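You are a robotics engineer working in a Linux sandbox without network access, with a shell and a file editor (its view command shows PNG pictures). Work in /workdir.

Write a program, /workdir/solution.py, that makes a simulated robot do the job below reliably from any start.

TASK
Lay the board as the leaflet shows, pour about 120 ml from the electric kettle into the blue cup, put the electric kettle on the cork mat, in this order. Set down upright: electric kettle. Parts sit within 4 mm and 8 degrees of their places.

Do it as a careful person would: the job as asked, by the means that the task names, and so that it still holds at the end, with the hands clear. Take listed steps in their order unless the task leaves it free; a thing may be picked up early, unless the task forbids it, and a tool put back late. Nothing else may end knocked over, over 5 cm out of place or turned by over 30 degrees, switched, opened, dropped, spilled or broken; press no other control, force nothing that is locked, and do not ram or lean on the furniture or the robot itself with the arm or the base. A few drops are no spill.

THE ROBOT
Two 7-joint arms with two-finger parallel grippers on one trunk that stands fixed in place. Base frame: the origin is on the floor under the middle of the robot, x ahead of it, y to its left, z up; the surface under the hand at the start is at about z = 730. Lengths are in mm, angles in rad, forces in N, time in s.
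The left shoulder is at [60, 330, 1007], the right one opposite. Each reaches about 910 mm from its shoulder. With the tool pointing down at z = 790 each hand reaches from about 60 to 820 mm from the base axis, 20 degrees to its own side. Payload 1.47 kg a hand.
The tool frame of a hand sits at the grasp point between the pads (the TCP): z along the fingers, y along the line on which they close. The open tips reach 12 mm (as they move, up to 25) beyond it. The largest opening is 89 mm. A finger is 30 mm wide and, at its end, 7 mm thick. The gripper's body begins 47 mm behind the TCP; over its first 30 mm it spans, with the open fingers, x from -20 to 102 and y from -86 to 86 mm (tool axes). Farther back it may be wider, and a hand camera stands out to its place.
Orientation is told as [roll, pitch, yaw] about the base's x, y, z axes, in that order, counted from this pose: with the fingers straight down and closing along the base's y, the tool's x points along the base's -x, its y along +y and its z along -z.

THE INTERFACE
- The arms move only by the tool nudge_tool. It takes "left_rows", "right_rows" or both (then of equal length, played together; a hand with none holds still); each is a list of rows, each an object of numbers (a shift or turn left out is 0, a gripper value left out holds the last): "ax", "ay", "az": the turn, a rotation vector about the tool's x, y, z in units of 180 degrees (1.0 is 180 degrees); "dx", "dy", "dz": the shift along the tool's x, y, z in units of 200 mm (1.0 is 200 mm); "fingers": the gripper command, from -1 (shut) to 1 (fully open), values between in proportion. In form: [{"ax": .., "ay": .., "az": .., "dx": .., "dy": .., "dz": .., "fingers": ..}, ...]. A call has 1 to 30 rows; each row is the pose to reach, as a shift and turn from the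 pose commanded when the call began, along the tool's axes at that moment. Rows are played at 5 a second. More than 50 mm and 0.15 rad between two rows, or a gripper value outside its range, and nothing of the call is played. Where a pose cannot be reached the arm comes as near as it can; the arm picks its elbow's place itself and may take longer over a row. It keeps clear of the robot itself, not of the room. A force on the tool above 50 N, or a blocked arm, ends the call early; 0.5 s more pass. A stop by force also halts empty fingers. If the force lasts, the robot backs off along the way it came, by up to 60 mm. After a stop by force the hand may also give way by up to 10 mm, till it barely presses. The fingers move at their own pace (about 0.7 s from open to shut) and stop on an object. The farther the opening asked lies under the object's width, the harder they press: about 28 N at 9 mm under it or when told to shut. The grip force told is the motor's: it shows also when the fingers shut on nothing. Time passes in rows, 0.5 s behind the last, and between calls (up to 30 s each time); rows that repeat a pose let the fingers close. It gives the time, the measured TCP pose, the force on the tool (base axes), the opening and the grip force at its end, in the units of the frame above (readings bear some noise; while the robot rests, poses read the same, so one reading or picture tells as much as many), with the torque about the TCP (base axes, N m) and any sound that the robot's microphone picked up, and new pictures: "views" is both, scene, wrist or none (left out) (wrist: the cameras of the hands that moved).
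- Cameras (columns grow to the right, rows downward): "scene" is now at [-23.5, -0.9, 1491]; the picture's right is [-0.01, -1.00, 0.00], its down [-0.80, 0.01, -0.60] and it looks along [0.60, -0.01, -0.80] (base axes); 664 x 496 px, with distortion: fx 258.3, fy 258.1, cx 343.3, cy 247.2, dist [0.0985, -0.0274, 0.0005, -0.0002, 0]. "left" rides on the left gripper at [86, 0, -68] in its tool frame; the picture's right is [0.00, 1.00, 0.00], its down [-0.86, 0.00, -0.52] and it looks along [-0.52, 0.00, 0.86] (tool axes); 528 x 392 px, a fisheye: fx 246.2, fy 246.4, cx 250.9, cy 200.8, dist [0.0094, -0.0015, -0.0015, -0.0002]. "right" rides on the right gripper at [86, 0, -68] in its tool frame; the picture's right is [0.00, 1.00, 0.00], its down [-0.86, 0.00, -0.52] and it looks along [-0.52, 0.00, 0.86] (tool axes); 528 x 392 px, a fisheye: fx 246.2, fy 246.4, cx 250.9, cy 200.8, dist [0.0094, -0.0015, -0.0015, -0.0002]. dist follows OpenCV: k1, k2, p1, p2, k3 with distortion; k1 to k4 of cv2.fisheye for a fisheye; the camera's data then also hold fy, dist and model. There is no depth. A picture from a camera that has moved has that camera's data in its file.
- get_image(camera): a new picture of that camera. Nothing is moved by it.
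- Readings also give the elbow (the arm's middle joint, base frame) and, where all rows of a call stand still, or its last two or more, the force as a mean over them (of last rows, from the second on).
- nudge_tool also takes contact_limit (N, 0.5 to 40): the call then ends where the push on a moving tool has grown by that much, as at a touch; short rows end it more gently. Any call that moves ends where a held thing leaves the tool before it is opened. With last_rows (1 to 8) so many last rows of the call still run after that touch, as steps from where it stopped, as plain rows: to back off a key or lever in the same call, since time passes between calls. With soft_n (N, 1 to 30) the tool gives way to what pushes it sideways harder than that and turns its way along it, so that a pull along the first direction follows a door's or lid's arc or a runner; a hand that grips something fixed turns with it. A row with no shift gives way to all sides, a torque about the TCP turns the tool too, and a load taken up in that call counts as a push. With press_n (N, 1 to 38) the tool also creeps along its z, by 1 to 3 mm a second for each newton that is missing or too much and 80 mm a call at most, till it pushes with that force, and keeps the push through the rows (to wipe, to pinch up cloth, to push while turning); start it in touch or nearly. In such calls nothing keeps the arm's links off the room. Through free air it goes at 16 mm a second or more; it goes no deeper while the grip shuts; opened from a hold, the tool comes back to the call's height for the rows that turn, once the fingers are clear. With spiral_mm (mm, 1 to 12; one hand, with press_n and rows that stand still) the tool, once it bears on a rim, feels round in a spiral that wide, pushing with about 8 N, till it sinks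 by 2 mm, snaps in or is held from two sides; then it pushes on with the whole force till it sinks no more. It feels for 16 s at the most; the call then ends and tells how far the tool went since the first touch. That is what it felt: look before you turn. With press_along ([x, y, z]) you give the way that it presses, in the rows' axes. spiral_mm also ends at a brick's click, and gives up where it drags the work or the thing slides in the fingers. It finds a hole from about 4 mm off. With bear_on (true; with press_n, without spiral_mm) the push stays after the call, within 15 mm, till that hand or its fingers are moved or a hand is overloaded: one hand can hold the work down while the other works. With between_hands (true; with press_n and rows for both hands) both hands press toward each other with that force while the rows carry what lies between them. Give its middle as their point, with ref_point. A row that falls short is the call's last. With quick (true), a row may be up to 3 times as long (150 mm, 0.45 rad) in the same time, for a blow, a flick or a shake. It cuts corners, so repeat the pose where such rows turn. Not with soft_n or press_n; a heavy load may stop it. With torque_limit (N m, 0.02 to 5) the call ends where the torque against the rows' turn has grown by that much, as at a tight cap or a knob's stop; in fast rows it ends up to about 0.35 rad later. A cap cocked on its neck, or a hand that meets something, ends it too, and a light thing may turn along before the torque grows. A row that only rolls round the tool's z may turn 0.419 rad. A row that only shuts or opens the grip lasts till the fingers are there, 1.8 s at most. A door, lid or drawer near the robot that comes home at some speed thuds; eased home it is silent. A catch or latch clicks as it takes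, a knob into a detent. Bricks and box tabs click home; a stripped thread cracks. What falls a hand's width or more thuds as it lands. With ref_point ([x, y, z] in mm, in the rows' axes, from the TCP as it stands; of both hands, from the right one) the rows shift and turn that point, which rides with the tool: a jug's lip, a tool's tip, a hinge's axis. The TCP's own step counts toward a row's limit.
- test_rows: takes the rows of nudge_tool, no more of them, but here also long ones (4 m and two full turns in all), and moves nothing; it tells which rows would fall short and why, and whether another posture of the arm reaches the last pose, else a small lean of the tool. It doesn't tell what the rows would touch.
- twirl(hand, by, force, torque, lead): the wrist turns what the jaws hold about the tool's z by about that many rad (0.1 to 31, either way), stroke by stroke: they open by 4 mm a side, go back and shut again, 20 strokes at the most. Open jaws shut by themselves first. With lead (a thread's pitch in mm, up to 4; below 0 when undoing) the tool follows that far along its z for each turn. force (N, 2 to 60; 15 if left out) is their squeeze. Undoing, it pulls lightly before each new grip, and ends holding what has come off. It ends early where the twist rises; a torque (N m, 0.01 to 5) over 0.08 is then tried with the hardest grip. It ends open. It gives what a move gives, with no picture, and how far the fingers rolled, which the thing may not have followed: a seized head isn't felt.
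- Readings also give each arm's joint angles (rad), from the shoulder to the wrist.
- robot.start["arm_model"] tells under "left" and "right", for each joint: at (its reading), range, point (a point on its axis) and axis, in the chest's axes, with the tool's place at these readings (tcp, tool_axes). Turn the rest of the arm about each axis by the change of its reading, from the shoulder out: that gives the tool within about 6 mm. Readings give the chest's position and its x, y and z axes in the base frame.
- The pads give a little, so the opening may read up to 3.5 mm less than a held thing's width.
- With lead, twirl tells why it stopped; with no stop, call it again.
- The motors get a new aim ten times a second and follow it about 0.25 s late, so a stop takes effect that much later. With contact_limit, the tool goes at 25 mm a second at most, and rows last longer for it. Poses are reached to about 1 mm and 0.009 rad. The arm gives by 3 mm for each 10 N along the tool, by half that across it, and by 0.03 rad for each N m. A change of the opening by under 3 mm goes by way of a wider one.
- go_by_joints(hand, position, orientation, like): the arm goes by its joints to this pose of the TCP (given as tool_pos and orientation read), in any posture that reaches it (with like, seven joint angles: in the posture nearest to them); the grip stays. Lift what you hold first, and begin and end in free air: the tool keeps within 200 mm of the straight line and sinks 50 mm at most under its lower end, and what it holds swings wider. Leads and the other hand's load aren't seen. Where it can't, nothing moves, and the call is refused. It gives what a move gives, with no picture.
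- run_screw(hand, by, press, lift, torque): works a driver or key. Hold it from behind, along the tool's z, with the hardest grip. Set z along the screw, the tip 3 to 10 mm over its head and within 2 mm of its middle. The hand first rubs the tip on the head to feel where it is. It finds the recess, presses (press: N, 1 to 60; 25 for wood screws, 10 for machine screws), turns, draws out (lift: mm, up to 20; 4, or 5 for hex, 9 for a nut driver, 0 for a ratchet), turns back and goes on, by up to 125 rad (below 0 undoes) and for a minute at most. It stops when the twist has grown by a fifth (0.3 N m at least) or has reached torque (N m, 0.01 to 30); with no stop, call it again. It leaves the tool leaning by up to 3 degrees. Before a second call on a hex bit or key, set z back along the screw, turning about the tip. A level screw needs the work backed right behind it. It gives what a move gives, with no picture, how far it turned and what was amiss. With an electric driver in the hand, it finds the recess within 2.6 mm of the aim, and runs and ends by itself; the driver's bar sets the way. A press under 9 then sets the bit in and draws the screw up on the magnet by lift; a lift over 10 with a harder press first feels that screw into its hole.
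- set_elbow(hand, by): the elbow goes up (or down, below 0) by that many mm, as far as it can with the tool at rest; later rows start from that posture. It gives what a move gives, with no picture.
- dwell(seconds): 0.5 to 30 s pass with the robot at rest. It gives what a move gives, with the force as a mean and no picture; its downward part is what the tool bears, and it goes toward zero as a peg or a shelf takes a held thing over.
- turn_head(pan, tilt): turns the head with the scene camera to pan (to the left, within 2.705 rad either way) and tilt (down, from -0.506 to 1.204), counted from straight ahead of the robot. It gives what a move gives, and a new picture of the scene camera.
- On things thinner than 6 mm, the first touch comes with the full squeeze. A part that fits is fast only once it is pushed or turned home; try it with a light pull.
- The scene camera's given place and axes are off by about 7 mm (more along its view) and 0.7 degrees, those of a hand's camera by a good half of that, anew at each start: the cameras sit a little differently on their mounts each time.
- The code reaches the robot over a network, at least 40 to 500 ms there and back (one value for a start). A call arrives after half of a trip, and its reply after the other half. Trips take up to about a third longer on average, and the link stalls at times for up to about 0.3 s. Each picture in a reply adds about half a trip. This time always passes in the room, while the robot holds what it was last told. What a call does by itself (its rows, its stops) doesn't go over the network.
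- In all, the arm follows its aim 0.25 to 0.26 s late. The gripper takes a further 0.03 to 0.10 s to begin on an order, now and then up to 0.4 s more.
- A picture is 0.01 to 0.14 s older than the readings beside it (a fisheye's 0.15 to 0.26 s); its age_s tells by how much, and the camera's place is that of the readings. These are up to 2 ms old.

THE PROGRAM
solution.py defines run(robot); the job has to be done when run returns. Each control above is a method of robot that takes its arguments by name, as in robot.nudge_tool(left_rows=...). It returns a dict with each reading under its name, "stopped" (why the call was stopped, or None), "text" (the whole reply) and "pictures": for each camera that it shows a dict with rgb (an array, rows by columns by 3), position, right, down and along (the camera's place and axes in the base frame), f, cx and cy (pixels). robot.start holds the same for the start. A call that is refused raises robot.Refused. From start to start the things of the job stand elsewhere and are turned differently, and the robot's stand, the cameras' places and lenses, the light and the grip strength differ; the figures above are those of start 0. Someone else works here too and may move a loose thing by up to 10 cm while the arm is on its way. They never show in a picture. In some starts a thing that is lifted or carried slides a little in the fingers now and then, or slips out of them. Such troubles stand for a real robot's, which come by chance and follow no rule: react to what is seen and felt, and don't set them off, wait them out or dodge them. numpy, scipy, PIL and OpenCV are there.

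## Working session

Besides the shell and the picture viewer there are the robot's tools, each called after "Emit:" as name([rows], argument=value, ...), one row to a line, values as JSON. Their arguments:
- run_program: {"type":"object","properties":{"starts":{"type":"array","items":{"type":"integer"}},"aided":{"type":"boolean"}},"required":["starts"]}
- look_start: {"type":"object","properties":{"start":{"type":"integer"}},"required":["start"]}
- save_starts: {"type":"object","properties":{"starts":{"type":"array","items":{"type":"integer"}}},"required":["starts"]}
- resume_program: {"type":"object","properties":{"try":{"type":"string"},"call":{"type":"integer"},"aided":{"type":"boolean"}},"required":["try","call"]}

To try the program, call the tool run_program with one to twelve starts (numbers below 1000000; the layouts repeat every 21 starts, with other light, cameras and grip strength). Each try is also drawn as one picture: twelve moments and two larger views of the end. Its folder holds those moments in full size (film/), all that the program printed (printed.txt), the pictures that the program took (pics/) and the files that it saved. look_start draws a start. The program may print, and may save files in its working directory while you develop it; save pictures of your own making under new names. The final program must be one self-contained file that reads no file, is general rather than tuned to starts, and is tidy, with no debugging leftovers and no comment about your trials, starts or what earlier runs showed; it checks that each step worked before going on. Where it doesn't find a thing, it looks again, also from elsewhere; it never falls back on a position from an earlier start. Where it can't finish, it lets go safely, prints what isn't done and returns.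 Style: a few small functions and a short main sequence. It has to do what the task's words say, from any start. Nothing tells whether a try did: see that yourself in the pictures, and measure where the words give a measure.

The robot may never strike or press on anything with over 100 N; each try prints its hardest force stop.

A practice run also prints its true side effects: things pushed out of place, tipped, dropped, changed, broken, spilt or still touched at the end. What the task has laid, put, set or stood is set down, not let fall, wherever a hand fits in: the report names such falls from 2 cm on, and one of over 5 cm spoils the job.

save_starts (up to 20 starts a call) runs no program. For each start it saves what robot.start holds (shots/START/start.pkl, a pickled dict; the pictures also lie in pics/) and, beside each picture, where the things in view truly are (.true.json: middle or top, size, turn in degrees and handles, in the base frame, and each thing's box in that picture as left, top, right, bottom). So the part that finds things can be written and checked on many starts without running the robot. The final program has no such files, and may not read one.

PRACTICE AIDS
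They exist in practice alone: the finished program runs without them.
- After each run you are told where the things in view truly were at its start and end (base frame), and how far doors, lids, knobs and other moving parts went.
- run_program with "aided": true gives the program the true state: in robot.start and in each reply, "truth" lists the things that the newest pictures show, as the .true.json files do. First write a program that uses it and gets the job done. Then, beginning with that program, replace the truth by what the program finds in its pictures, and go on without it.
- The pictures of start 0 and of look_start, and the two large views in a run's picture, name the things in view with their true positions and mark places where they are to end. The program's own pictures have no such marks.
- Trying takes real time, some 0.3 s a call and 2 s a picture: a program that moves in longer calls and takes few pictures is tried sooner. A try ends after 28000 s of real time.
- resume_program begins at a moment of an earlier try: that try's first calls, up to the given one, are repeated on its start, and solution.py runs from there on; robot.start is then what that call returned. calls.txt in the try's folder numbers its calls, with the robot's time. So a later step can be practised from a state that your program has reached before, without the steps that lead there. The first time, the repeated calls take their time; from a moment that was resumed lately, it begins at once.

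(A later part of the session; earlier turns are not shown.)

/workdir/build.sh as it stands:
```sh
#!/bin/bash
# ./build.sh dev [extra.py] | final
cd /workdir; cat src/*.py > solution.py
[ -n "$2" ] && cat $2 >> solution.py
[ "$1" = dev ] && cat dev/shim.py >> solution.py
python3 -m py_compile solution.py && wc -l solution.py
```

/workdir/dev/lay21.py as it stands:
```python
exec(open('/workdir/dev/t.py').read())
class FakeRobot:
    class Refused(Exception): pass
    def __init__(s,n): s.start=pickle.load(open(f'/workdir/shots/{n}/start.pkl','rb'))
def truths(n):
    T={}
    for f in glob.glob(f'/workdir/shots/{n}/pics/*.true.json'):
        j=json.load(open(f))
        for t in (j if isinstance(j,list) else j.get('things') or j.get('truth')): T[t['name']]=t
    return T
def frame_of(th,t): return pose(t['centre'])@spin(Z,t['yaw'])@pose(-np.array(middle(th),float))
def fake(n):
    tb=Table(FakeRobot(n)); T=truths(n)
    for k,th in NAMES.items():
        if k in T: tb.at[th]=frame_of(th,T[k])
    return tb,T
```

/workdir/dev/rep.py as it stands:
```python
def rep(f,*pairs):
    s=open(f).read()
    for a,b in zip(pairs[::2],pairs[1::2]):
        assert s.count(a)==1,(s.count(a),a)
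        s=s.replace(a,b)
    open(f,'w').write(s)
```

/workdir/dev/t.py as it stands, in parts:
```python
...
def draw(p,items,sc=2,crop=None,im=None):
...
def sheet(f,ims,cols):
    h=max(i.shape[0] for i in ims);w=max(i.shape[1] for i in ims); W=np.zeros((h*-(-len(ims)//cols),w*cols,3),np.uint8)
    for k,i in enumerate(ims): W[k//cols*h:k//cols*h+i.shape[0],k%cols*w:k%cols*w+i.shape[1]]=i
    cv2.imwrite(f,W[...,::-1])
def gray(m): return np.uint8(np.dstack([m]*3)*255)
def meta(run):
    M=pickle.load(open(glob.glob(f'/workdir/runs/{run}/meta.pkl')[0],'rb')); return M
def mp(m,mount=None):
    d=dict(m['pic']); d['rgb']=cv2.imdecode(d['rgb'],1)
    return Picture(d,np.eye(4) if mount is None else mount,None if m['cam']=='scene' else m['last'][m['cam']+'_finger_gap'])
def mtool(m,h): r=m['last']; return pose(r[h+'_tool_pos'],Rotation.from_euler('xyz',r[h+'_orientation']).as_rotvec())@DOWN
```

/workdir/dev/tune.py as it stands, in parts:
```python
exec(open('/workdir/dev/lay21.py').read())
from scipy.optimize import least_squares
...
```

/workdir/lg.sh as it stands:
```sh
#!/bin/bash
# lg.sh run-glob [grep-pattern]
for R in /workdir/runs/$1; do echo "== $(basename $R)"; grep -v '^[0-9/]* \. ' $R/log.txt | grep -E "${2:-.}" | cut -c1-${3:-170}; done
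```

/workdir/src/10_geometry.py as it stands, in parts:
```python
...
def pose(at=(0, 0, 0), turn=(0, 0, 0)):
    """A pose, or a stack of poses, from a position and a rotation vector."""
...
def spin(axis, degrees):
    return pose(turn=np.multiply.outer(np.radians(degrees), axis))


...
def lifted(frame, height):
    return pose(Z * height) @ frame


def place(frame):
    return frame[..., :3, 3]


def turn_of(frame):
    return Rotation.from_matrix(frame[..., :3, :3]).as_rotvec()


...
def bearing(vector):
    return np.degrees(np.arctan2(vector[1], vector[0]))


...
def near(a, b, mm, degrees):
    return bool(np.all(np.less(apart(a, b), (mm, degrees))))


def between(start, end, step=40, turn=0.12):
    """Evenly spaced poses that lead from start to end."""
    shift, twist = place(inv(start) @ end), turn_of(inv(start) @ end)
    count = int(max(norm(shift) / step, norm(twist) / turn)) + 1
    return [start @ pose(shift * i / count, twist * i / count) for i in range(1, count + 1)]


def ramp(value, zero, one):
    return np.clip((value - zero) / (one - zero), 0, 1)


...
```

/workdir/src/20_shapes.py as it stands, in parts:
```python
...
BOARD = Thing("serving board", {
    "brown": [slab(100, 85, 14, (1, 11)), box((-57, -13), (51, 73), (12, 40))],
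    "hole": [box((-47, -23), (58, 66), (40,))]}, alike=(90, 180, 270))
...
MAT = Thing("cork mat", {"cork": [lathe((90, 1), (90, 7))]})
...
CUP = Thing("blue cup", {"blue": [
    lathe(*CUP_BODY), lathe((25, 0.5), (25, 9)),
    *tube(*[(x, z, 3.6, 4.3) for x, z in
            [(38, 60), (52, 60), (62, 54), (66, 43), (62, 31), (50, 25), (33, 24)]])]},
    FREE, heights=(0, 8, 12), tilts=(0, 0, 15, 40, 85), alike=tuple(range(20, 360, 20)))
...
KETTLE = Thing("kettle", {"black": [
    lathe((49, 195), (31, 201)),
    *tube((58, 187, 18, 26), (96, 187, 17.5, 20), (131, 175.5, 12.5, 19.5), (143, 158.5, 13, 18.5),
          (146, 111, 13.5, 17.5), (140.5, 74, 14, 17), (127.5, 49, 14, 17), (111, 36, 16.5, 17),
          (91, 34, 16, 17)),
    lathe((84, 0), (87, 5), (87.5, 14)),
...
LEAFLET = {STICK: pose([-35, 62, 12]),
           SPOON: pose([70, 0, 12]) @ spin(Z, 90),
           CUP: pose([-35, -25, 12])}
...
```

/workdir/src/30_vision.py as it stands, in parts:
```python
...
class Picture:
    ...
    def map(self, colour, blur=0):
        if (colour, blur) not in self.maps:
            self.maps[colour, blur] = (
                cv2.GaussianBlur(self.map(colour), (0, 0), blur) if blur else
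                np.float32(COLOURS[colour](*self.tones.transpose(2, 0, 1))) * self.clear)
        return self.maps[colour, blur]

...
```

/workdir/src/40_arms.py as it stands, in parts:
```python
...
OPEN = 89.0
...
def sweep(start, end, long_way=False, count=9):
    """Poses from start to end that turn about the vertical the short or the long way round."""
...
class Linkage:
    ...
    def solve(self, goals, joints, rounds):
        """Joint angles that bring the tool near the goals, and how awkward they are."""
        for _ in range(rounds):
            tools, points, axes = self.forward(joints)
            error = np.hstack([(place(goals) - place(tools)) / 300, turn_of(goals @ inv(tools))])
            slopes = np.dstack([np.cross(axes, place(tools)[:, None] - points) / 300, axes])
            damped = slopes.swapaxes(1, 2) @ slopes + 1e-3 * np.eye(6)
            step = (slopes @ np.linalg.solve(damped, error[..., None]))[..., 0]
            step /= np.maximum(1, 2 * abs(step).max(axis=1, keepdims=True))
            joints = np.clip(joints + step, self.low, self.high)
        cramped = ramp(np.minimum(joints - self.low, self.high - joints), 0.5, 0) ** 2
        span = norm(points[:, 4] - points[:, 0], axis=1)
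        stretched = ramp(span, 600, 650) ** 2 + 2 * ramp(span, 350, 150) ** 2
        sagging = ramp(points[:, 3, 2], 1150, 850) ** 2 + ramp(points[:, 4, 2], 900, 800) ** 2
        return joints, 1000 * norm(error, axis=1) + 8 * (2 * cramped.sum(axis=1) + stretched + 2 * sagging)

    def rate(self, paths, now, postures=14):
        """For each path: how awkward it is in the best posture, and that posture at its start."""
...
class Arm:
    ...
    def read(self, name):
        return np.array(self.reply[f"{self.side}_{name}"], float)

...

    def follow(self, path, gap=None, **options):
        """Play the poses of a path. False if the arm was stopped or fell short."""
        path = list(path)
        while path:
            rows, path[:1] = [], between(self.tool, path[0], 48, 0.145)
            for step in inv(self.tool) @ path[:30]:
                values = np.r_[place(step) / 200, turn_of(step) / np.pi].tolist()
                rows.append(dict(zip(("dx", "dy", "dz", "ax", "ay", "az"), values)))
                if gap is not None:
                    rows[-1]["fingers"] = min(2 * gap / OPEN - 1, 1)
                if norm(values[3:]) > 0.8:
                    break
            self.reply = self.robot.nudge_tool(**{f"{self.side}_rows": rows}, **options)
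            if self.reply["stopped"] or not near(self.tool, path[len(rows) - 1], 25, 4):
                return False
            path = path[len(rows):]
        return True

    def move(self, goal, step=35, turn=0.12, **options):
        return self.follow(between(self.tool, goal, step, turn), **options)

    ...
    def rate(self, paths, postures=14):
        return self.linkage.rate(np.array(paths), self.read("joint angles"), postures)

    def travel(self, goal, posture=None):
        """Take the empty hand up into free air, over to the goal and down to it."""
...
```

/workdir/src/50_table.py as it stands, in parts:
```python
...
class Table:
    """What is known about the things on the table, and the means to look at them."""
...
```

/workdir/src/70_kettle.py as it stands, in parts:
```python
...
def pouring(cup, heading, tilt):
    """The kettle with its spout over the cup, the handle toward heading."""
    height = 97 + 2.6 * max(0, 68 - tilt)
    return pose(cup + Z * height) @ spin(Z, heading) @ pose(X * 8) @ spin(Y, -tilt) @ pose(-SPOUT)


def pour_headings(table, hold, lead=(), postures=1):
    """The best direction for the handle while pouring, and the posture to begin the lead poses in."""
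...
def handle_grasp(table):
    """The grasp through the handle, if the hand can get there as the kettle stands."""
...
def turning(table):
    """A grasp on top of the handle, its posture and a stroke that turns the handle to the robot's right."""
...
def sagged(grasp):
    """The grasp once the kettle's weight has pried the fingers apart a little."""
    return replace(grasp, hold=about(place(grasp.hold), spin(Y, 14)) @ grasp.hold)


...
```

```bash
cd /workdir; ./lg.sh '014*' 'out of reach|headings|cork' 420 | sed 's/right hand out of reach, approached as far as the arm can//' | grep -v 'let_go\|survey  ' ; ./lg.sh '014_start10' 'water|check_hold' 110 | paste - - | sed 's/refine kettle//;s/check_hold.*//' | awk 'NR<12||NR%2'; python3 - <<'E'
exec(open('/workdir/dev/t.py').read())
for r in ('014_start7','014_start10','014_start2'):
    M=meta(r); I=[i for i,m in enumerate(M) if 'fill_cup' in m['where']]
    for i in (I[0]-3,I[0],I[-1],I[-1]+2): print(r,i,M[i]['call'],M[i]['where'][:25],M[i]['last']['right_joint angles'],M[i]['last']['right_elbow'],place(mtool(M[i],'right')))
E
```

```text
== 014_start10
3/4   search cork mat pic 0 q 0.86 [11.1 -9.   0.   0.   0. ] survey<lay_board
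180/319   headings [754.6 390.4 299.4 207.2  88.   25.6  28.9  23.3  12.6   7.3   6.    4.3   3.3   3.3   3.3   4.3] [ 0.   0.   0.   0.   0.   0.   0.   0.   0.   0.   0.  13.9 18.2 19.8 20.  20. ] -50
191/346   headings [ 969.1  447.4  292.7  185.3   53.    28.1   31.9   22.8   12.6    6.5    3.8    3.2    1.6    2.4   13.3 3859.8] [ 0.   0.   0.   0.   0.   0.   0.   0.   0.   0.   0.  13.9 18.2 19.8 20.  20. ] -50
570/751 ! nu r [ 369.9 -303.6  946.7] F [-0.6 -0.2 -7.8] T [-1.03, 0.52, -0.04] g 31.1 28.3 carry<put_on_mat<put_on_mat  [': row 29 (row 29: joint 2, 7 at its end (1 is at the shoulder); short by 6.0 mm and 0.017 rad']
571/752 ! nu r [ 369.1 -304.3  946. ] F [-0.3  0.4 -9.4] T [-1.06, 0.58, -0.03] g 31.1 27.9 carry<put_on_mat<put_on_mat  [': row 1 (row 1: joint 2, 7 at its end (1 is at the shoulder); short by 29.0 mm and 0.105 rad)']
573/753   refine cork mat pic 87 q 0.33 [-1.  -1.2  0.   0.   0. ] track<put_on_mat<put_on_mat
573/753   search cork mat pic 87 q 0.33 [-0.9 -1.   0.   0.   0. ] track<put_on_mat<put_on_mat
574/754 ! nu r [ 368.4 -305.8  945.5] F [-0.4  1.  -9.1] T [-1.02, 0.52, 0.01] g 31.1 28.2 put_on_mat<put_on_mat  [': row 1 (row 1: joint 2, 7 at its end (1 is at the shoulder); short by 6.0 mm and 0.017 rad)']
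576/756 ! nu r [ 366.9 -308.5  944. ] F [ 0.4 -0.1 -8.7] T [-1.03, 0.59, 0.02] g 31.1 27.7 put_on_mat<put_on_mat  [': row 3 (row 3: joint 2, 7 at its end (1 is at the shoulder); short by 4.0 mm and 0.017 rad)']
584/770 !MOVED cork mat [387.0, -272.0, 734.0] [387.0, -268.0, 734.0] -157.0 -157.0
== 014_start2
3/5   search cork mat pic 0 q 1.00 [ 5.1  2.2  0.  -0.   0. ] survey<lay_board
254/454   headings [208.9 130.5 137.9 140.  155.  149.7  60.3  54.5  28.   21.4  20.8  15.9   8.8   5.9   3.5   7. ] [15.9 16.1 16.1 16.1 16.1 15.9 15.4 10.9  0.   0.  16.7 19.1 19.9 19.9 19.9 19.7] -60
265/482   headings [1089.2 2118.9 1823.5 1641.  1749.4 1818.7  461.4   31.3   21.4   15.8   11.6    8.2    4.8    3.9    3.9  250.7] [15.9 16.1 16.1 16.1 16.1 15.9 15.4 10.9  0.   0.  16.7 19.1 19.9 19.9 19.9 19.7] -60
651/898   refine cork mat pic 100 q 0.16 [-1.3  0.2  0.  -0.   0. ] track<put_on_mat<put_on_mat
651/898   search cork mat pic 100 q 0.16 [-1.3  0.   0.   0.   0. ] track<put_on_mat<put_on_mat
653/902   search cork mat pic 101 q 0.29 [ 4.8  1.8  0.  -0.   0. ] survey<track<put_on_mat<put_on_mat
654/904   search cork mat pic 102 q 0.27 [ 4.5  3.9  0.  -0.   0. ] survey<track<put_on_mat<put_on_mat
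655/906   search cork mat pic 103 q 0.29 [ 3.5  1.4  0.  -0.   0. ] survey<track<put_on_mat<put_on_mat
<run_path>.Trouble: cannot find the cork mat
== 014_start7
3/10   search cork mat pic 0 q 0.80 [ 9.8 -1.   0.  -0.   0. ] survey<lay_board
147/289   headings [750.  270.8 282.4 221.5 109.9  28.5  28.8  21.7  12.2   7.6   7.6   5.5   5.5   5.5   5.7   6.2] [16.4 16.4 16.2 15.7 14.7  0.   0.   0.   8.1 16.9 19.9 20.  20.  20.  20.  20. ] -70
160/318   headings [ 894.2  468.5  355.7  295.7  236.7  165.    48.3   20.4   11.5    5.8    3.7    2.9    1.3    0.2   50.2 3197.8] [16.4 16.4 16.2 15.7 14.7  0.   0.   0.   8.1 16.9 19.9 20.  20.  20.  20.  20. ] -70
544/773 ! nu r [ 388.5 -274.  1019.4] F [ 0.8 -0.3 -8.7] T [-1.08, 0.24, -0.01] g 36.0 22.9 carry<put_on_mat<put_on_mat  [": row 15 (row 15: the arm would meet the robot's body; short by 10.0 mm and 0.035 rad)"]
546/775   refine cork mat pic 81 q 0.65 [-0.9  1.3  0.  -0.   0. ] track<put_on_mat<put_on_mat
547/776 ! nu r [ 388.5 -273.9 1019.4] F [-0.6 -0.2 -8.4] T [-1.05, 0.26, 0.04] g 36.0 23.3 put_on_mat<put_on_mat  [": row 1 (row 1: the arm would meet the robot's body; short by 8.0 mm and 0.017 rad)"]
549/778 ! nu r [ 386.7 -273.9 1018.4] F [ 0.8  0.3 -9.4] T [-1.01, 0.32, 0.04] g 36.0 22.7 put_on_mat<put_on_mat  [": row 3 (row 3: the arm would meet the robot's body; short by 4.0 mm and 0.017 rad)"]
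558/793 !MOVED cork mat [312.0, -258.0, 734.0] [313.0, -256.0, 734.0] -17.0 -18.0
== 014_start10	348/357   water 0.0 tilt 14.0 [  8.8 -11.6 312.8]
348/357    pic 51 q 0.65 [-2.4 -0.3  0.9 -2.9  0.5] 
350/523    pic 52 q 0.86 [ 0.7  0.8  0.1 -0.4 -0.3] 
352/525    pic 53 q 0.84 [ 0.5  1.5  0.  -0.6 -0.1] 
354/528    pic 54 q 0.82 [-0.9 -0.4 -0.8  0.1 -0.3] 
356/530    pic 55 q 0.79 [ 1.7 -0.3 -0.9  0.2 -0.4] 
358/532    pic 56 q 0.78 [ 0.7 -1.1 -1.   0.5 -0.1] 
360/535    pic 57 q 0.71 [ 0.4  1.5 -0.9 -0.6 -0.3] 
362/537    pic 58 q 0.69 [-1.7  3.5 -0.6  0.2 -0.4] 
364/539    pic 59 q 0.68 [-2.1  5.2  0.1 -0.9 -1.4] 
366/540    pic 60 q 0.67 [-0.2  2.3  0.4 -0.5  0.5] 
370/543    pic 62 q 0.67 [-1.   5.7  0.4 -1.1 -0.9] 
374/546    pic 64 q 0.67 [-0.6  4.   0.1 -1.2 -0.9] 
378/549    pic 66 q 0.69 [-0.3  3.6 -0.8 -1.3 -1.3] 
382/552    pic 68 q 0.68 [-0.7  3.2  0.5 -0.4 -0.5] 
386/554    pic 70 q 0.68 [-1.   2.8  2.4  2.8 -0.1] 
390/556    pic 72 q 0.69 [-1.1  3.   1.1 -0.2 -0.8] 
394/559    pic 74 q 0.67 [-1.3  5.4  1.5 -0.3 -0.2] 
398/561    pic 76 q 0.66 [-1.1  1.6  2.6  3.7  0.2] 
402/564    pic 78 q 0.66 [-1.8  3.4  1.8  1.1  0.2] 
406/566    pic 80 q 0.69 [-1.7  5.2  2.8  0.8  0.2] 
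410/568    pic 82 q 0.67 [-2.6  3.9  2.2  1.9 -0.7] 
414/570    pic 84 q 0.68 [-1.7  2.8  2.5  3.2 -0. ] 
014_start7 39 153 look<_look2<seize<take_ke [-0.496, 0.688, -0.056, 2.51, -0.607, -1.34, -0.002] [262.0, -441.9, 1198.6] [ 559.4 -463.1  854.7]
014_start7 42 316 look<_look2<fill_cup<pour [-0.243, -0.075, 0.211, 2.868, -0.452, -0.965, 0.173] [90.1, -324.8, 1300.7] [ 518.3 -236.6 1007.4]
014_start7 79 390 look<_look2<fill_cup<pour [0.187, 0.113, 0.831, 2.669, 1.058, -1.319, -1.812] [121.7, -277.8, 1293.0] [ 461.2 -119.5 1049.7]
014_start7 81 546 look<_look2<put_on_mat<pu [1.972, -0.646, -0.955, 3.032, 1.251, -1.616, -0.524] [157.6, -452.6, 1258.3] [ 388.2 -273.8 1019.4]
014_start10 48 186 look<_look2<seize<take_ke [-0.096, 0.96, -0.632, 2.035, -0.632, -1.344, 0.574] [318.5, -384.8, 1139.4] [ 641.8 -541.6  854.5]
014_start10 51 348 look<_look2<fill_cup<pour [0.457, 0.223, -0.641, 2.354, -1.093, -1.033, 0.632] [170.0, -311.4, 1283.8] [ 584.9 -189.6 1034.2]
014_start10 85 416 look<_look2<fill_cup<pour [1.068, 0.152, -0.518, 2.744, 0.129, -1.258, -1.304] [126.3, -264.1, 1291.8] [ 504.5  -90.9 1047. ]
014_start10 87 573 look<_look2<put_on_mat<pu [2.327, 2.046, -2.033, 3.035, -1.67, -0.862, 3.032] [-90.4, -98.4, 893.1] [ 369.  -304.4  946.1]
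014_start2 58 260 look<_look2<seize<take_ke [1.176, -1.667, -1.848, 2.04, -2.627, 0.147, 0.869] [-6.4, -615.2, 964.1] [ 584.2 -598.7  854.4]
014_start2 61 421 look<_look2<fill_cup<pour [1.225, -1.281, -1.513, 2.566, -2.262, 0.131, 0.929] [12.4, -613.4, 1097.6] [ 516.8 -293.2 1010.7]
014_start2 98 495 look<_look2<fill_cup<pour [1.07, -1.124, -0.78, 2.976, -2.431, 0.716, 0.487] [-24.6, -561.4, 1169.2] [ 433.2 -193.1 1049. ]
014_start2 100 651 look<_look2<put_on_mat<pu [1.588, -1.012, -2.426, 1.801, -2.426, -1.077, 1.021] [100.2, -597.3, 1127.7] [ 457.2 -507.1  887.3]
```

View /workdir/runs/014_start2/film.png

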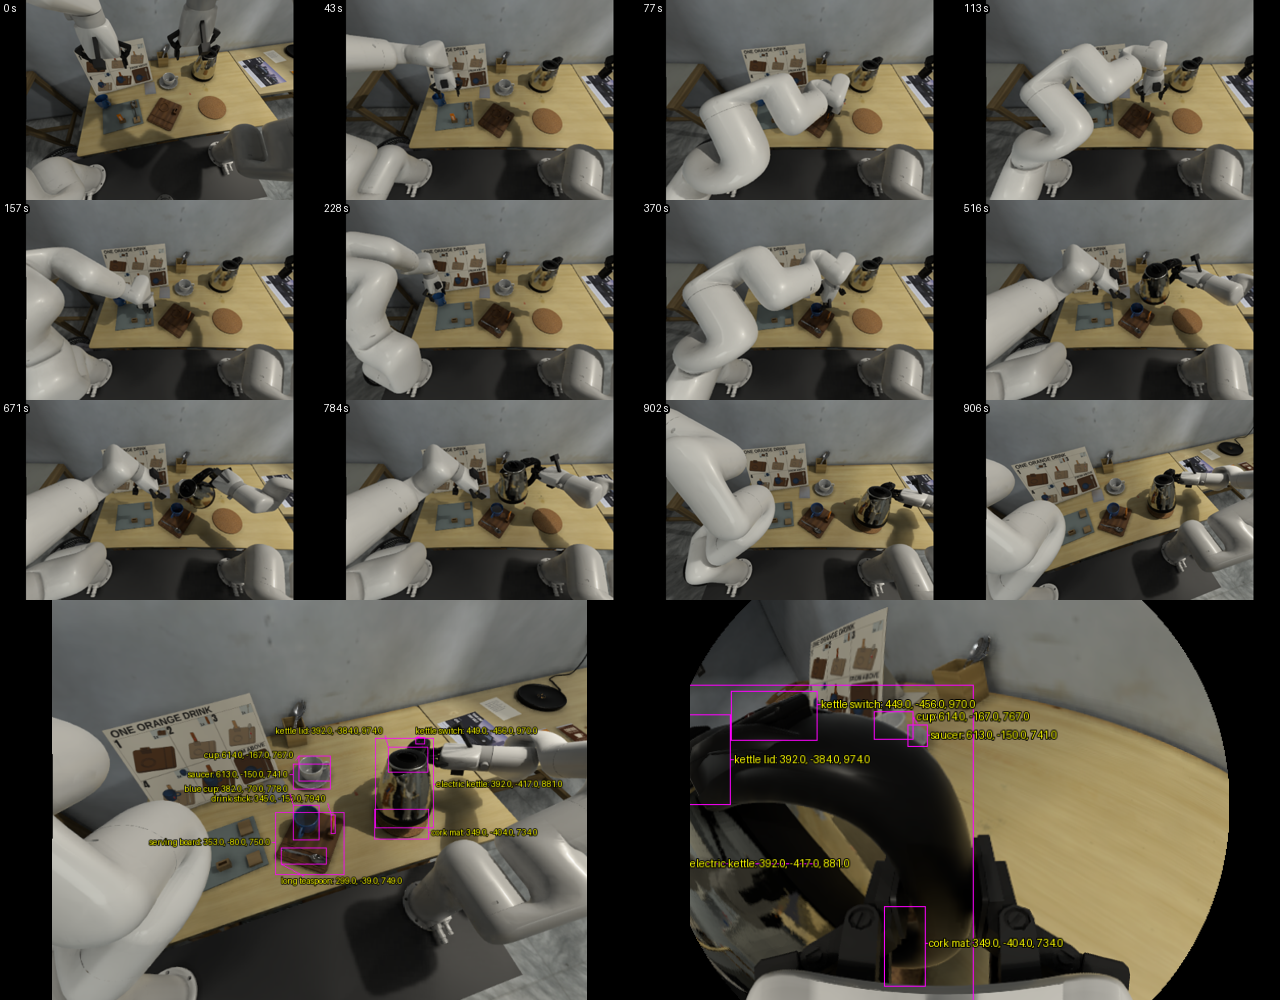

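```bash
cd /workdir && python3 - <<'E'
exec(open('/workdir/dev/rep.py').read())
s=open('src/40_arms.py').read()
a=s.index('    def follow('); b=s.index('    def move(')
s=s[:a]+'''    def rows(self, path, gap=None):
        """As many of a path's poses as go into one call, as its rows."""
        rows = []
        for step in inv(self.tool) @ path[:30]:
            values = np.r_[place(step) / 200, turn_of(step) / np.pi].tolist()
            rows.append(dict(zip(("dx", "dy", "dz", "ax", "ay", "az"), values)))
            if gap is not None:
                rows[-1]["fingers"] = min(2 * gap / OPEN - 1, 1)
            if norm(values[3:]) > 0.8:
                break
        return rows

    def reaches(self, path):
        return "every row is in reach" in self.robot.test_rows(**{f"{self.side}_rows": self.rows(path)})["text"]

    def follow(self, path, gap=None, **options):
        """Play the poses of a path. False if the arm was stopped or fell short."""
        path = list(path)
        while path:
            path[:1] = between(self.tool, path[0], 48, 0.145)
            rows = self.rows(path, gap)
            self.reply = self.robot.nudge_tool(**{f"{self.side}_rows": rows}, **options)
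            if self.reply["stopped"] or not near(self.tool, path[len(rows) - 1], 25, 4):
                return False
            path = path[len(rows):]
        return True

'''+s[b:]
open('src/40_arms.py','w').write(s)
rep('src/40_arms.py','''        for _ in range(rounds):
            tools''','''        for ease in np.linspace(0.2, 0, rounds):
            tools''','''            step = (slopes @ np.linalg.solve(damped, error[..., None]))[..., 0]
''','''            step = ease * (ramp(joints - self.low, 0.5, 0) - ramp(self.high - joints, 0.5, 0))[..., None]
            step = (step + slopes @ np.linalg.solve(damped, error[..., None] - slopes.swapaxes(1, 2) @ step))[..., 0]
''',"            joints = np.clip(joints + step, self.low, self.high)\n        cramped = ramp(np.minimum(joints - self.low, self.high - joints), 0.5, 0) ** 2",
"            joints = joints + step\n        cramped = np.maximum(0, 1 - np.minimum(joints - self.low, self.high - joints) / 0.5) ** 2")
E
cat > /tmp/a.py <<'E'
exec(open('/workdir/dev/lay21.py').read())
ims=[]
for r,i in (('014_start7',81),('014_start10',87),('014_start2',100)):
    m=meta(r)[i]; p=mp(m); ims+=[draw(p,[(MAT,frame_of(MAT,m['truth']['cork mat']))],2,330),draw(p,[(MAT,frame_of(MAT,m['truth']['cork mat']))],2,330,gray(p.map('cork')))]
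sheet('/tmp/a.png',ims,6)
def log(*a): pass
L=[]
for n in range(21):
    tb,T=fake(n); tb.others[190:]=1000
    for p,s in LEAFLET.items(): tb.at[p]=tb.at[BOARD]@s
    for i in range(5):
        g,q=handle_grasp(tb)
        if g: break
        g,q,path=turning(tb); tb.at[KETTLE]=path[-1]@inv(g.hold)
    L.append([[*place(tb.at[t])[:2].round().tolist(),round(bearing(tb.at[t][:3,0]))] for t in (KETTLE,BOARD,MAT)])
open('/tmp/L.py','w').write('_L='+repr(L)+'\n')
E
python3 /tmp/a.py; cat /tmp/L.py - > /tmp/x.py <<'E'
def run(robot):
    table = Table(robot); a=table.right; table.left.travel(table.left.aside)
    for n,l in enumerate(_L):
        for t,v in zip((KETTLE,BOARD,MAT),l): table.at[t]=pose([*v[:2],730])@spin(Z,v[2])
        for p,s in LEAFLET.items(): table.at[p]=table.at[BOARD]@s
        g,q=handle_grasp(table)
        if g is None: log('R',n,'none'); continue
        G=table.at[KETTLE]@g.hold; lead=[G@pose(-Z*100),G,lifted(G,120)]
        h=pour_headings(table,g.hold,lead,14)[0]
        a.travel(lifted(lead[0],220),q); s=sagged(g).hold; cup=place(table.at[CUP]); U=lifted(pouring(cup,h,14),70)@s
        base=[*lead,*sweep(lead[-1],U,count=3)[1:],pouring(cup,h,50)@g.hold,pouring(cup,h,86)@g.hold,pouring(cup,h,50)@g.hold,U]
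        out=[];P=[]
        for mh in (-75,-60,-45,-30,-15,0,15):
            T=pose(place(table.at[MAT])+Z*8)@spin(Z,mh)@s
            path=np.array([*base,*sweep(U,lifted(T,150),count=4)[1:],T,T@pose(-Z*75)]); P.append(path)
            t=robot.r.test_rows(right_rows=a.rows(path))['text']; out.append('ok' if 'every row is' in t else t)
        log('R',n,h,np.array(a.read('joint angles')),a.rate(P,1)[0].round(),[o if o=='ok' else o[:1] for o in out]); log('W',n,[o[:160] for o in out[2:5] if o!='ok'][:1])
E
./build.sh dev /tmp/x.py
```

```text
1231 solution.py
```

Emit:
run_program(starts=[0], aided=true)

```text
start 0: the program ran to its end; ended at 84 s after 169 calls; force stops 0; side effects: none; picture: runs/015_start0/film.png
truly, at the start (base frame, mm): serving board middle [466.0, -33.0, 750.0], turned 116.0 degrees; drink stick middle [402.0, 264.0, 790.0], turned -101.0 degrees; long teaspoon middle [434.0, 171.0, 757.0], turned -11.0 degrees; blue cup middle [560.0, 329.0, 774.0], turned 48.0 degrees; electric kettle middle [730.0, -495.0, 831.0], turned -6.0 degrees; cork mat middle [467.0, -287.0, 734.0], turned 84.0 degrees; crockery board middle [451.0, 254.0, 748.0], turned -101.0 degrees
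truly, at the end (base frame, mm): serving board middle [466.0, -33.0, 750.0], turned 116.0 degrees; drink stick middle [402.0, 264.0, 790.0], turned -101.0 degrees; long teaspoon middle [434.0, 171.0, 757.0], turned -11.0 degrees; blue cup middle [560.0, 329.0, 774.0], turned 48.0 degrees; electric kettle middle [730.0, -495.0, 831.0], turned -6.0 degrees; cork mat middle [467.0, -287.0, 734.0], turned 84.0 degrees; kettle lid middle [695.0, -491.0, 924.0], turned to -0.0 degrees (shut 0.0, open 82.0); kettle switch middle [786.0, -501.0, 929.0], turned to -0.0 degrees (shut 0.0, open 14.0)
truly, parts that move: kettle lid turns from 0 (shut) to 82 (open) degrees: -0 at the start, -0 to -0 on the way, -0 at the end; kettle switch turns from 0 (shut) to 14 (open) degrees: -0 at the start, -0 to -0 on the way, -0 at the end
```

```bash
cd /workdir && ./lg.sh '015*' ' R | W .*row|!' 230
```

```text
== 015_start0
2/5 R 0 -50 [ 0.9 -0.9 -1.4  2.3 -0.  -0.1 -0.9] [14.  5.  5.  6.  7.  7.  7.] ['ok', 'ok', 'ok', 'ok', 'ok', 'ok', 'ok']
3/9 R 1 -60 [-0.  -0.2 -0.1  2.7  0.5 -0.6 -0.4] [63. 21. 12. 10. 11. 16. 42.] ['r', 'ok', 'ok', 'ok', 'ok', 'ok', 'r']
4/13 R 2 -30 [ 0.9 -1.1 -1.3  2.5  0.2 -0.4 -1.3] [10.  9.  9.  9.  9.  9.  9.] ['ok', 'ok', 'ok', 'ok', 'ok', 'ok', 'ok']
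5/17 R 3 -50 [ 1.7 -0.6 -1.6  2.2  0.8 -0.8 -1.1] [14.  5.  5.  6.  7.  7.  7.] ['ok', 'ok', 'ok', 'ok', 'ok', 'ok', 'ok']
6/21 R 4 -30 [ 0.9 -1.1 -1.4  2.5  0.3 -0.3 -1.3] [18. 10. 10. 10. 10. 10. 10.] ['ok', 'ok', 'ok', 'ok', 'ok', 'ok', 'ok']
7/24 R 5 -20 [ 1.6 -0.6 -1.5  2.3  0.7 -0.7 -1.1] [ 6.  4.  4.  5.  5.  5. 48.] ['ok', 'ok', 'ok', 'ok', 'ok', 'ok', 'r']
8/28 R 6 -20 [ 1.3 -0.5 -1.4  2.4  0.7 -0.8 -1. ] [13.  7.  9.  9.  8.  8.  8.] ['ok', 'ok', 'ok', 'ok', 'ok', 'ok', 'ok']
9/31 R 7 -40 [ 0.7 -0.9 -1.   2.8  0.3 -0.3 -1. ] [45. 27. 10.  7.  7.  7.  7.] ['r', 'ok', 'ok', 'ok', 'ok', 'ok', 'ok']
10/35 R 8 -30 [-0.3 -0.2 -0.1  2.7  0.1 -0.6 -0.1] [ 21.   6.   6.   6.   6.  75. 273.] ['ok', 'ok', 'ok', 'ok', 'ok', 'ok', 'ok']
11/41 R 9 -20 [ 0.9 -1.1 -1.2  2.2  2.3 -0.2  2.9] [139. 187. 179. 175. 186. 197. 204.] ['ok', 'ok', 'ok', 'ok', 'ok', 'ok', 'r']
12/48 R 10 -60 [ 1.2 -1.  -1.4  2.5  0.2 -0.4 -1.2] [30. 15. 11. 11. 10.  9.  9.] ['ok', 'ok', 'ok', 'ok', 'ok', 'ok', 'ok']
13/51 R 11 -60 [ 0.9 -1.1 -1.5  2.4 -0.3 -0.2 -0.9] [ 20.  20.  20.  20.  25. 135. 265.] ['ok', 'ok', 'ok', 'ok', 'ok', 'ok', 'ok']
14/56 R 12 -20 [ 1.3 -1.  -1.1  2.5  0.9 -1.  -1.5] [16.  4.  4.  4.  4.  4.  4.] ['ok', 'ok', 'ok', 'ok', 'ok', 'ok', 'ok']
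15/59 R 13 -20 [ 1.9 -0.7 -1.4  2.3  0.9 -1.  -1.2] [18.  9.  7.  8.  8.  7.  7.] ['ok', 'ok', 'ok', 'ok', 'ok', 'ok', 'ok']
16/63 R 14 -20 [ 1.4 -0.8 -1.6  2.2  0.2 -0.2 -1. ] [ 6.  3.  3.  3.  3.  4. 46.] ['ok', 'ok', 'ok', 'ok', 'ok', 'ok', 'r']
17/66 R 15 0 [ 1.3 -0.8 -1.5  2.3  0.2 -0.3 -1. ] [24.  7.  3.  3.  3.  4.  4.] ['ok', 'ok', 'ok', 'ok', 'ok', 'ok', 'ok']
18/70 R 16 -20 [ 1.5 -0.6 -1.3  2.4  0.8 -0.8 -1.1] [11.  7. 10. 11. 10.  9.  9.] ['ok', 'ok', 'ok', 'ok', 'ok', 'ok', 'ok']
19/73 R 17 -10 [ 1.3 -0.8 -1.6  2.1  0.2 -0.2 -1.1] [  8.   3.   3.   3.   3.   5. 139.] ['ok', 'ok', 'ok', 'ok', 'ok', 'ok', 'r']
20/77 R 18 -20 [ 1.5 -0.6 -1.4  2.4  0.7 -0.8 -1. ] [ 9.  5.  5.  7.  7.  7. 12.] ['ok', 'ok', 'ok', 'ok', 'ok', 'ok', 'ok']
21/80 R 19 -30 [ 1.2 -0.5 -1.4  2.4  0.6 -0.7 -1. ] [23. 13. 13. 13. 13. 13. 13.] ['ok', 'ok', 'ok', 'ok', 'ok', 'ok', 'ok']
22/83 R 20 -20 [ 1.2 -0.8 -1.1  2.6  0.8 -0.8 -1.2] [24. 12.  5.  5.  5.  6.  6.] ['ok', 'ok', 'ok', 'ok', 'ok', 'ok', 'ok']
```

View /tmp/a.png

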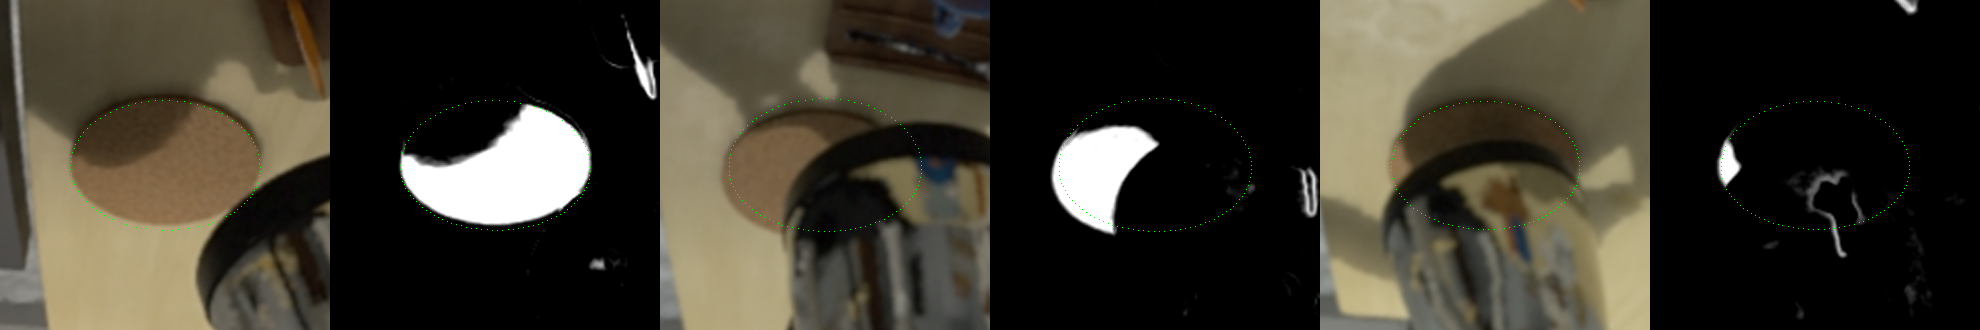

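```bash
cd /workdir; ./lg.sh '014_start[21]*' 'search.*lay<|settle.*lay<|track.*lay<|seize<lay.*row|search.*seize' 120 | sed 's/<lay_board//'; ./lg.sh '014*' ' water' | awk '{printf "%s/%s ", $3, $5} /==/{print ""}'; echo;  ./lg.sh '014*' 'refine.*seize' | awk '{for(i=1;i<=NF;i++) if($i=="q") printf "%s:%s ", substr($3,1,3), $(i+1)} /==/{print ""}'
```

```text
== 014_start10
20/42   search drink stick pic 7 q 0.64 [ 0.  -0.3  0.5  0.7  0. ] find<lay
27/51   settle drink stick pic 9 q 0.63 [ 0.2 -0.2  0.5 -0.4  0. ] seize<lay
37/66   refine serving board pic 10 q 0.88 [ 1.2 -0.6  0.   0.6  0. ] track<set_in_place<lay
53/94   search drink stick pic 13 q 0.71 [-0.1 -0.3  0.5  1.2  0. ] find<lay
53/94   refine serving board pic 13 q 0.81 [1.6 0.2 0.  0.6 0. ] track<lay
61/108   search teaspoon pic 16 q 0.77 [ 1.2 -0.2  0.3  0.2  0. ] find<lay
69/123   search teaspoon pic 19 q 0.77 [-0.2 -0.1  0.3  0.2  0. ] find<lay
76/133   settle teaspoon pic 21 q 0.71 [-0.2 -0.6  0.3 -0.   0. ] seize<lay
86/149   refine serving board pic 22 q 0.58 [ 1.1 -0.9  0.   0.3  0. ] track<set_in_place<lay
100/173   search teaspoon pic 25 q 0.80 [-1.  -0.4 -3.7  0.7  0. ] find<lay
100/173   refine serving board pic 25 q 0.76 [0.6 0.4 0.  0.5 0. ] track<lay
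107/183   settle teaspoon pic 27 q 0.78 [-0.3 -0.9  0.3  0.9  0. ] seize<lay
116/195   refine serving board pic 28 q 0.60 [ 1.4 -0.2  0.   0.3  0. ] track<set_in_place<lay
129/219   search teaspoon pic 31 q 0.85 [-0.6 -0.7  2.2  0.7  3.6] find<lay
129/219   refine serving board pic 31 q 0.77 [ 0.5 -0.4  0.   0.4  0. ] track<lay
137/234   search blue cup pic 34 q 0.70 [ 0.4 -0.4  0.   0.3 -0.2] find<lay
145/252   search blue cup pic 37 q 0.87 [-0.5 -0.5  1.   1.   1.9] find<lay
152/267   settle blue cup pic 39 q 0.76 [-0.4 -0.6  0.8  0.8  1.6] seize<lay
160/281   refine serving board pic 40 q 0.53 [-0.  -0.8  0.   1.1  0. ] track<set_in_place<lay
172/302   search blue cup pic 43 q 0.83 [-0.7 -1.1  1.5  0.5  2.1] find<lay
172/302   refine serving board pic 43 q 0.66 [1.2 0.6 0.  0.9 0. ] track<lay
== 014_start2
20/43   search drink stick pic 7 q 0.52 [ 1.3 -0.8  0.5 -3.9  0. ] find<lay
27/52   settle drink stick pic 9 q 0.54 [ 1.4 -0.9  0.5 -3.3  0. ] seize<lay
35/66   refine serving board pic 10 q 0.72 [-1.4  0.6  0.   0.5  0. ] track<set_in_place<lay
71/113   search drink stick pic 13 q 0.68 [-0.4 -0.3  0.5  0.1  0. ] find<lay
71/113   refine serving board pic 13 q 0.62 [ 1.2 -1.1  0.  -0.1  0. ] track<lay
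79/126   search teaspoon pic 16 q 0.79 [-2.3 -0.3  0.3 -0.2  0. ] find<lay
87/141   search teaspoon pic 19 q 0.71 [-1.8 -1.   0.3 -0.2  0. ] find<lay
94/152   settle teaspoon pic 21 q 0.68 [-1.5 -0.4  0.3 -0.3  0. ] seize<lay
104/169   refine serving board pic 22 q 0.65 [ 1.1 -0.4  0.  -0.4  0. ] track<set_in_place<lay
119/192   search teaspoon pic 25 q 0.82 [ 0.1  0.3  1.8 -0.   1.9] find<lay
119/192   refine serving board pic 25 q 0.60 [-1.1 -1.2  0.  -0.7  0. ] track<lay
127/208   search blue cup pic 28 q 0.67 [ 0.7 -0.4  0.4  0.2 -0. ] find<lay
134/224   settle blue cup pic 30 q 0.61 [ 0.4 -0.2  0.4  0.6  0.2] seize<lay
151/253   search blue cup pic 33 q 0.87 [ 0.1  0.1 -0.2  0.3  3.5] find<lay
158/272   search blue cup pic 36 q 0.80 [-0.9 -0.  -0.2 -0.   0.5] find<lay
165/286   settle blue cup pic 38 q 0.72 [-1.  -0.   0.3  0.2  1. ] seize<lay
174/301   refine serving board pic 39 q 0.42 [-1.8  1.3  0.  -0.1  0. ] track<set_in_place<lay
188/322   search blue cup pic 42 q 0.77 [-0.9  0.1  0.  -0.4  0. ] find<lay
188/322   refine serving board pic 42 q 0.68 [-0.2 -0.6  0.  -0.3  0. ] track<lay
195/337   settle blue cup pic 44 q 0.75 [-1.1  0.1  0.  -0.4  0. ] seize<lay
205/351   refine serving board pic 45 q 0.42 [-1.2  1.   0.  -0.3  0. ] track<set_in_place<lay
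219/374   search blue cup pic 48 q 0.77 [-0.9 -0.4  1.4 -1.2  0.8] find<lay
219/374   refine serving board pic 48 q 0.66 [-0.8 -0.7  0.  -0.7  0. ] track<lay
/ 
0.0/14.0 0.0/21.2 0.0/28.7 0.0/37.2 0.0/44.5 0.0/52.8 0.0/51.5 0.0/58.7 0.0/62.3 0.0/63.3 0.0/65.8 0.0/66.3 0.0/67.7 0.0/68.8 0.0/70.7 0.0/71.4 0.0/73.2 0.0/75.3 0.0/76.7 25.1/77.9 53.4/78.6 49.6/78.0 58.9/77.6 63.7/78.2 66.9/77.8 70.2/78.1 77.0/79.8 83.1/79.3 91.8/79.3 97.2/78.7 96.3/79.0 106.2/80.4 112.6/79.4 116.3/80.1 121.9/80.4 / 
0.0/14.1 0.0/17.1 0.0/24.4 0.0/31.6 0.0/40.5 0.0/47.8 0.0/50.6 0.0/57.2 0.0/62.2 0.0/64.3 0.0/64.9 0.0/65.8 0.0/66.3 0.0/67.4 0.0/68.6 0.0/69.4 0.0/69.0 0.0/71.9 0.0/73.3 0.0/76.2 25.7/78.2 43.7/80.0 56.5/79.6 60.5/79.7 61.3/79.5 64.5/79.8 70.2/79.9 73.6/80.4 84.8/80.7 91.8/80.2 104.4/80.3 96.3/80.4 95.4/79.8 93.6/80.9 104.4/81.5 107.1/81.1 112.6/81.6 118.1/82.1 / 
0.0/13.9 0.0/23.9 0.0/32.0 0.0/40.1 0.0/45.7 0.0/49.0 0.0/51.4 0.0/57.1 0.0/62.1 0.0/63.3 0.0/63.7 0.0/65.3 0.0/66.4 0.0/68.1 0.0/69.0 0.0/71.1 0.0/71.1 0.0/73.9 0.0/74.9 0.0/77.0 39.4/79.5 37.9/79.2 51.1/79.6 63.7/78.8 63.7/79.2 66.9/78.3 69.4/79.3 75.3/80.0 78.7/79.8 84.8/80.2 94.5/80.3 98.1/80.9 103.5/80.0 107.1/81.1 111.7/81.1 114.4/80.9 115.3/81.7 130.4/81.6 

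dri:0.55 dri:0.56 tea:0.78 tea:0.76 tea:0.85 tea:0.77 blu:0.67 blu:0.54 ket:0.64 ket:0.68 
dri:0.82 dri:0.72 tea:0.78 tea:0.73 blu:0.72 blu:0.58 blu:0.71 blu:0.56 blu:0.77 blu:0.81 ket:0.83 ket:0.80 ket:0.69 ket:0.66 
dri:0.78 dri:0.72 tea:0.74 tea:0.71 blu:0.74 blu:0.66 ket:0.53 ket:0.51 
```

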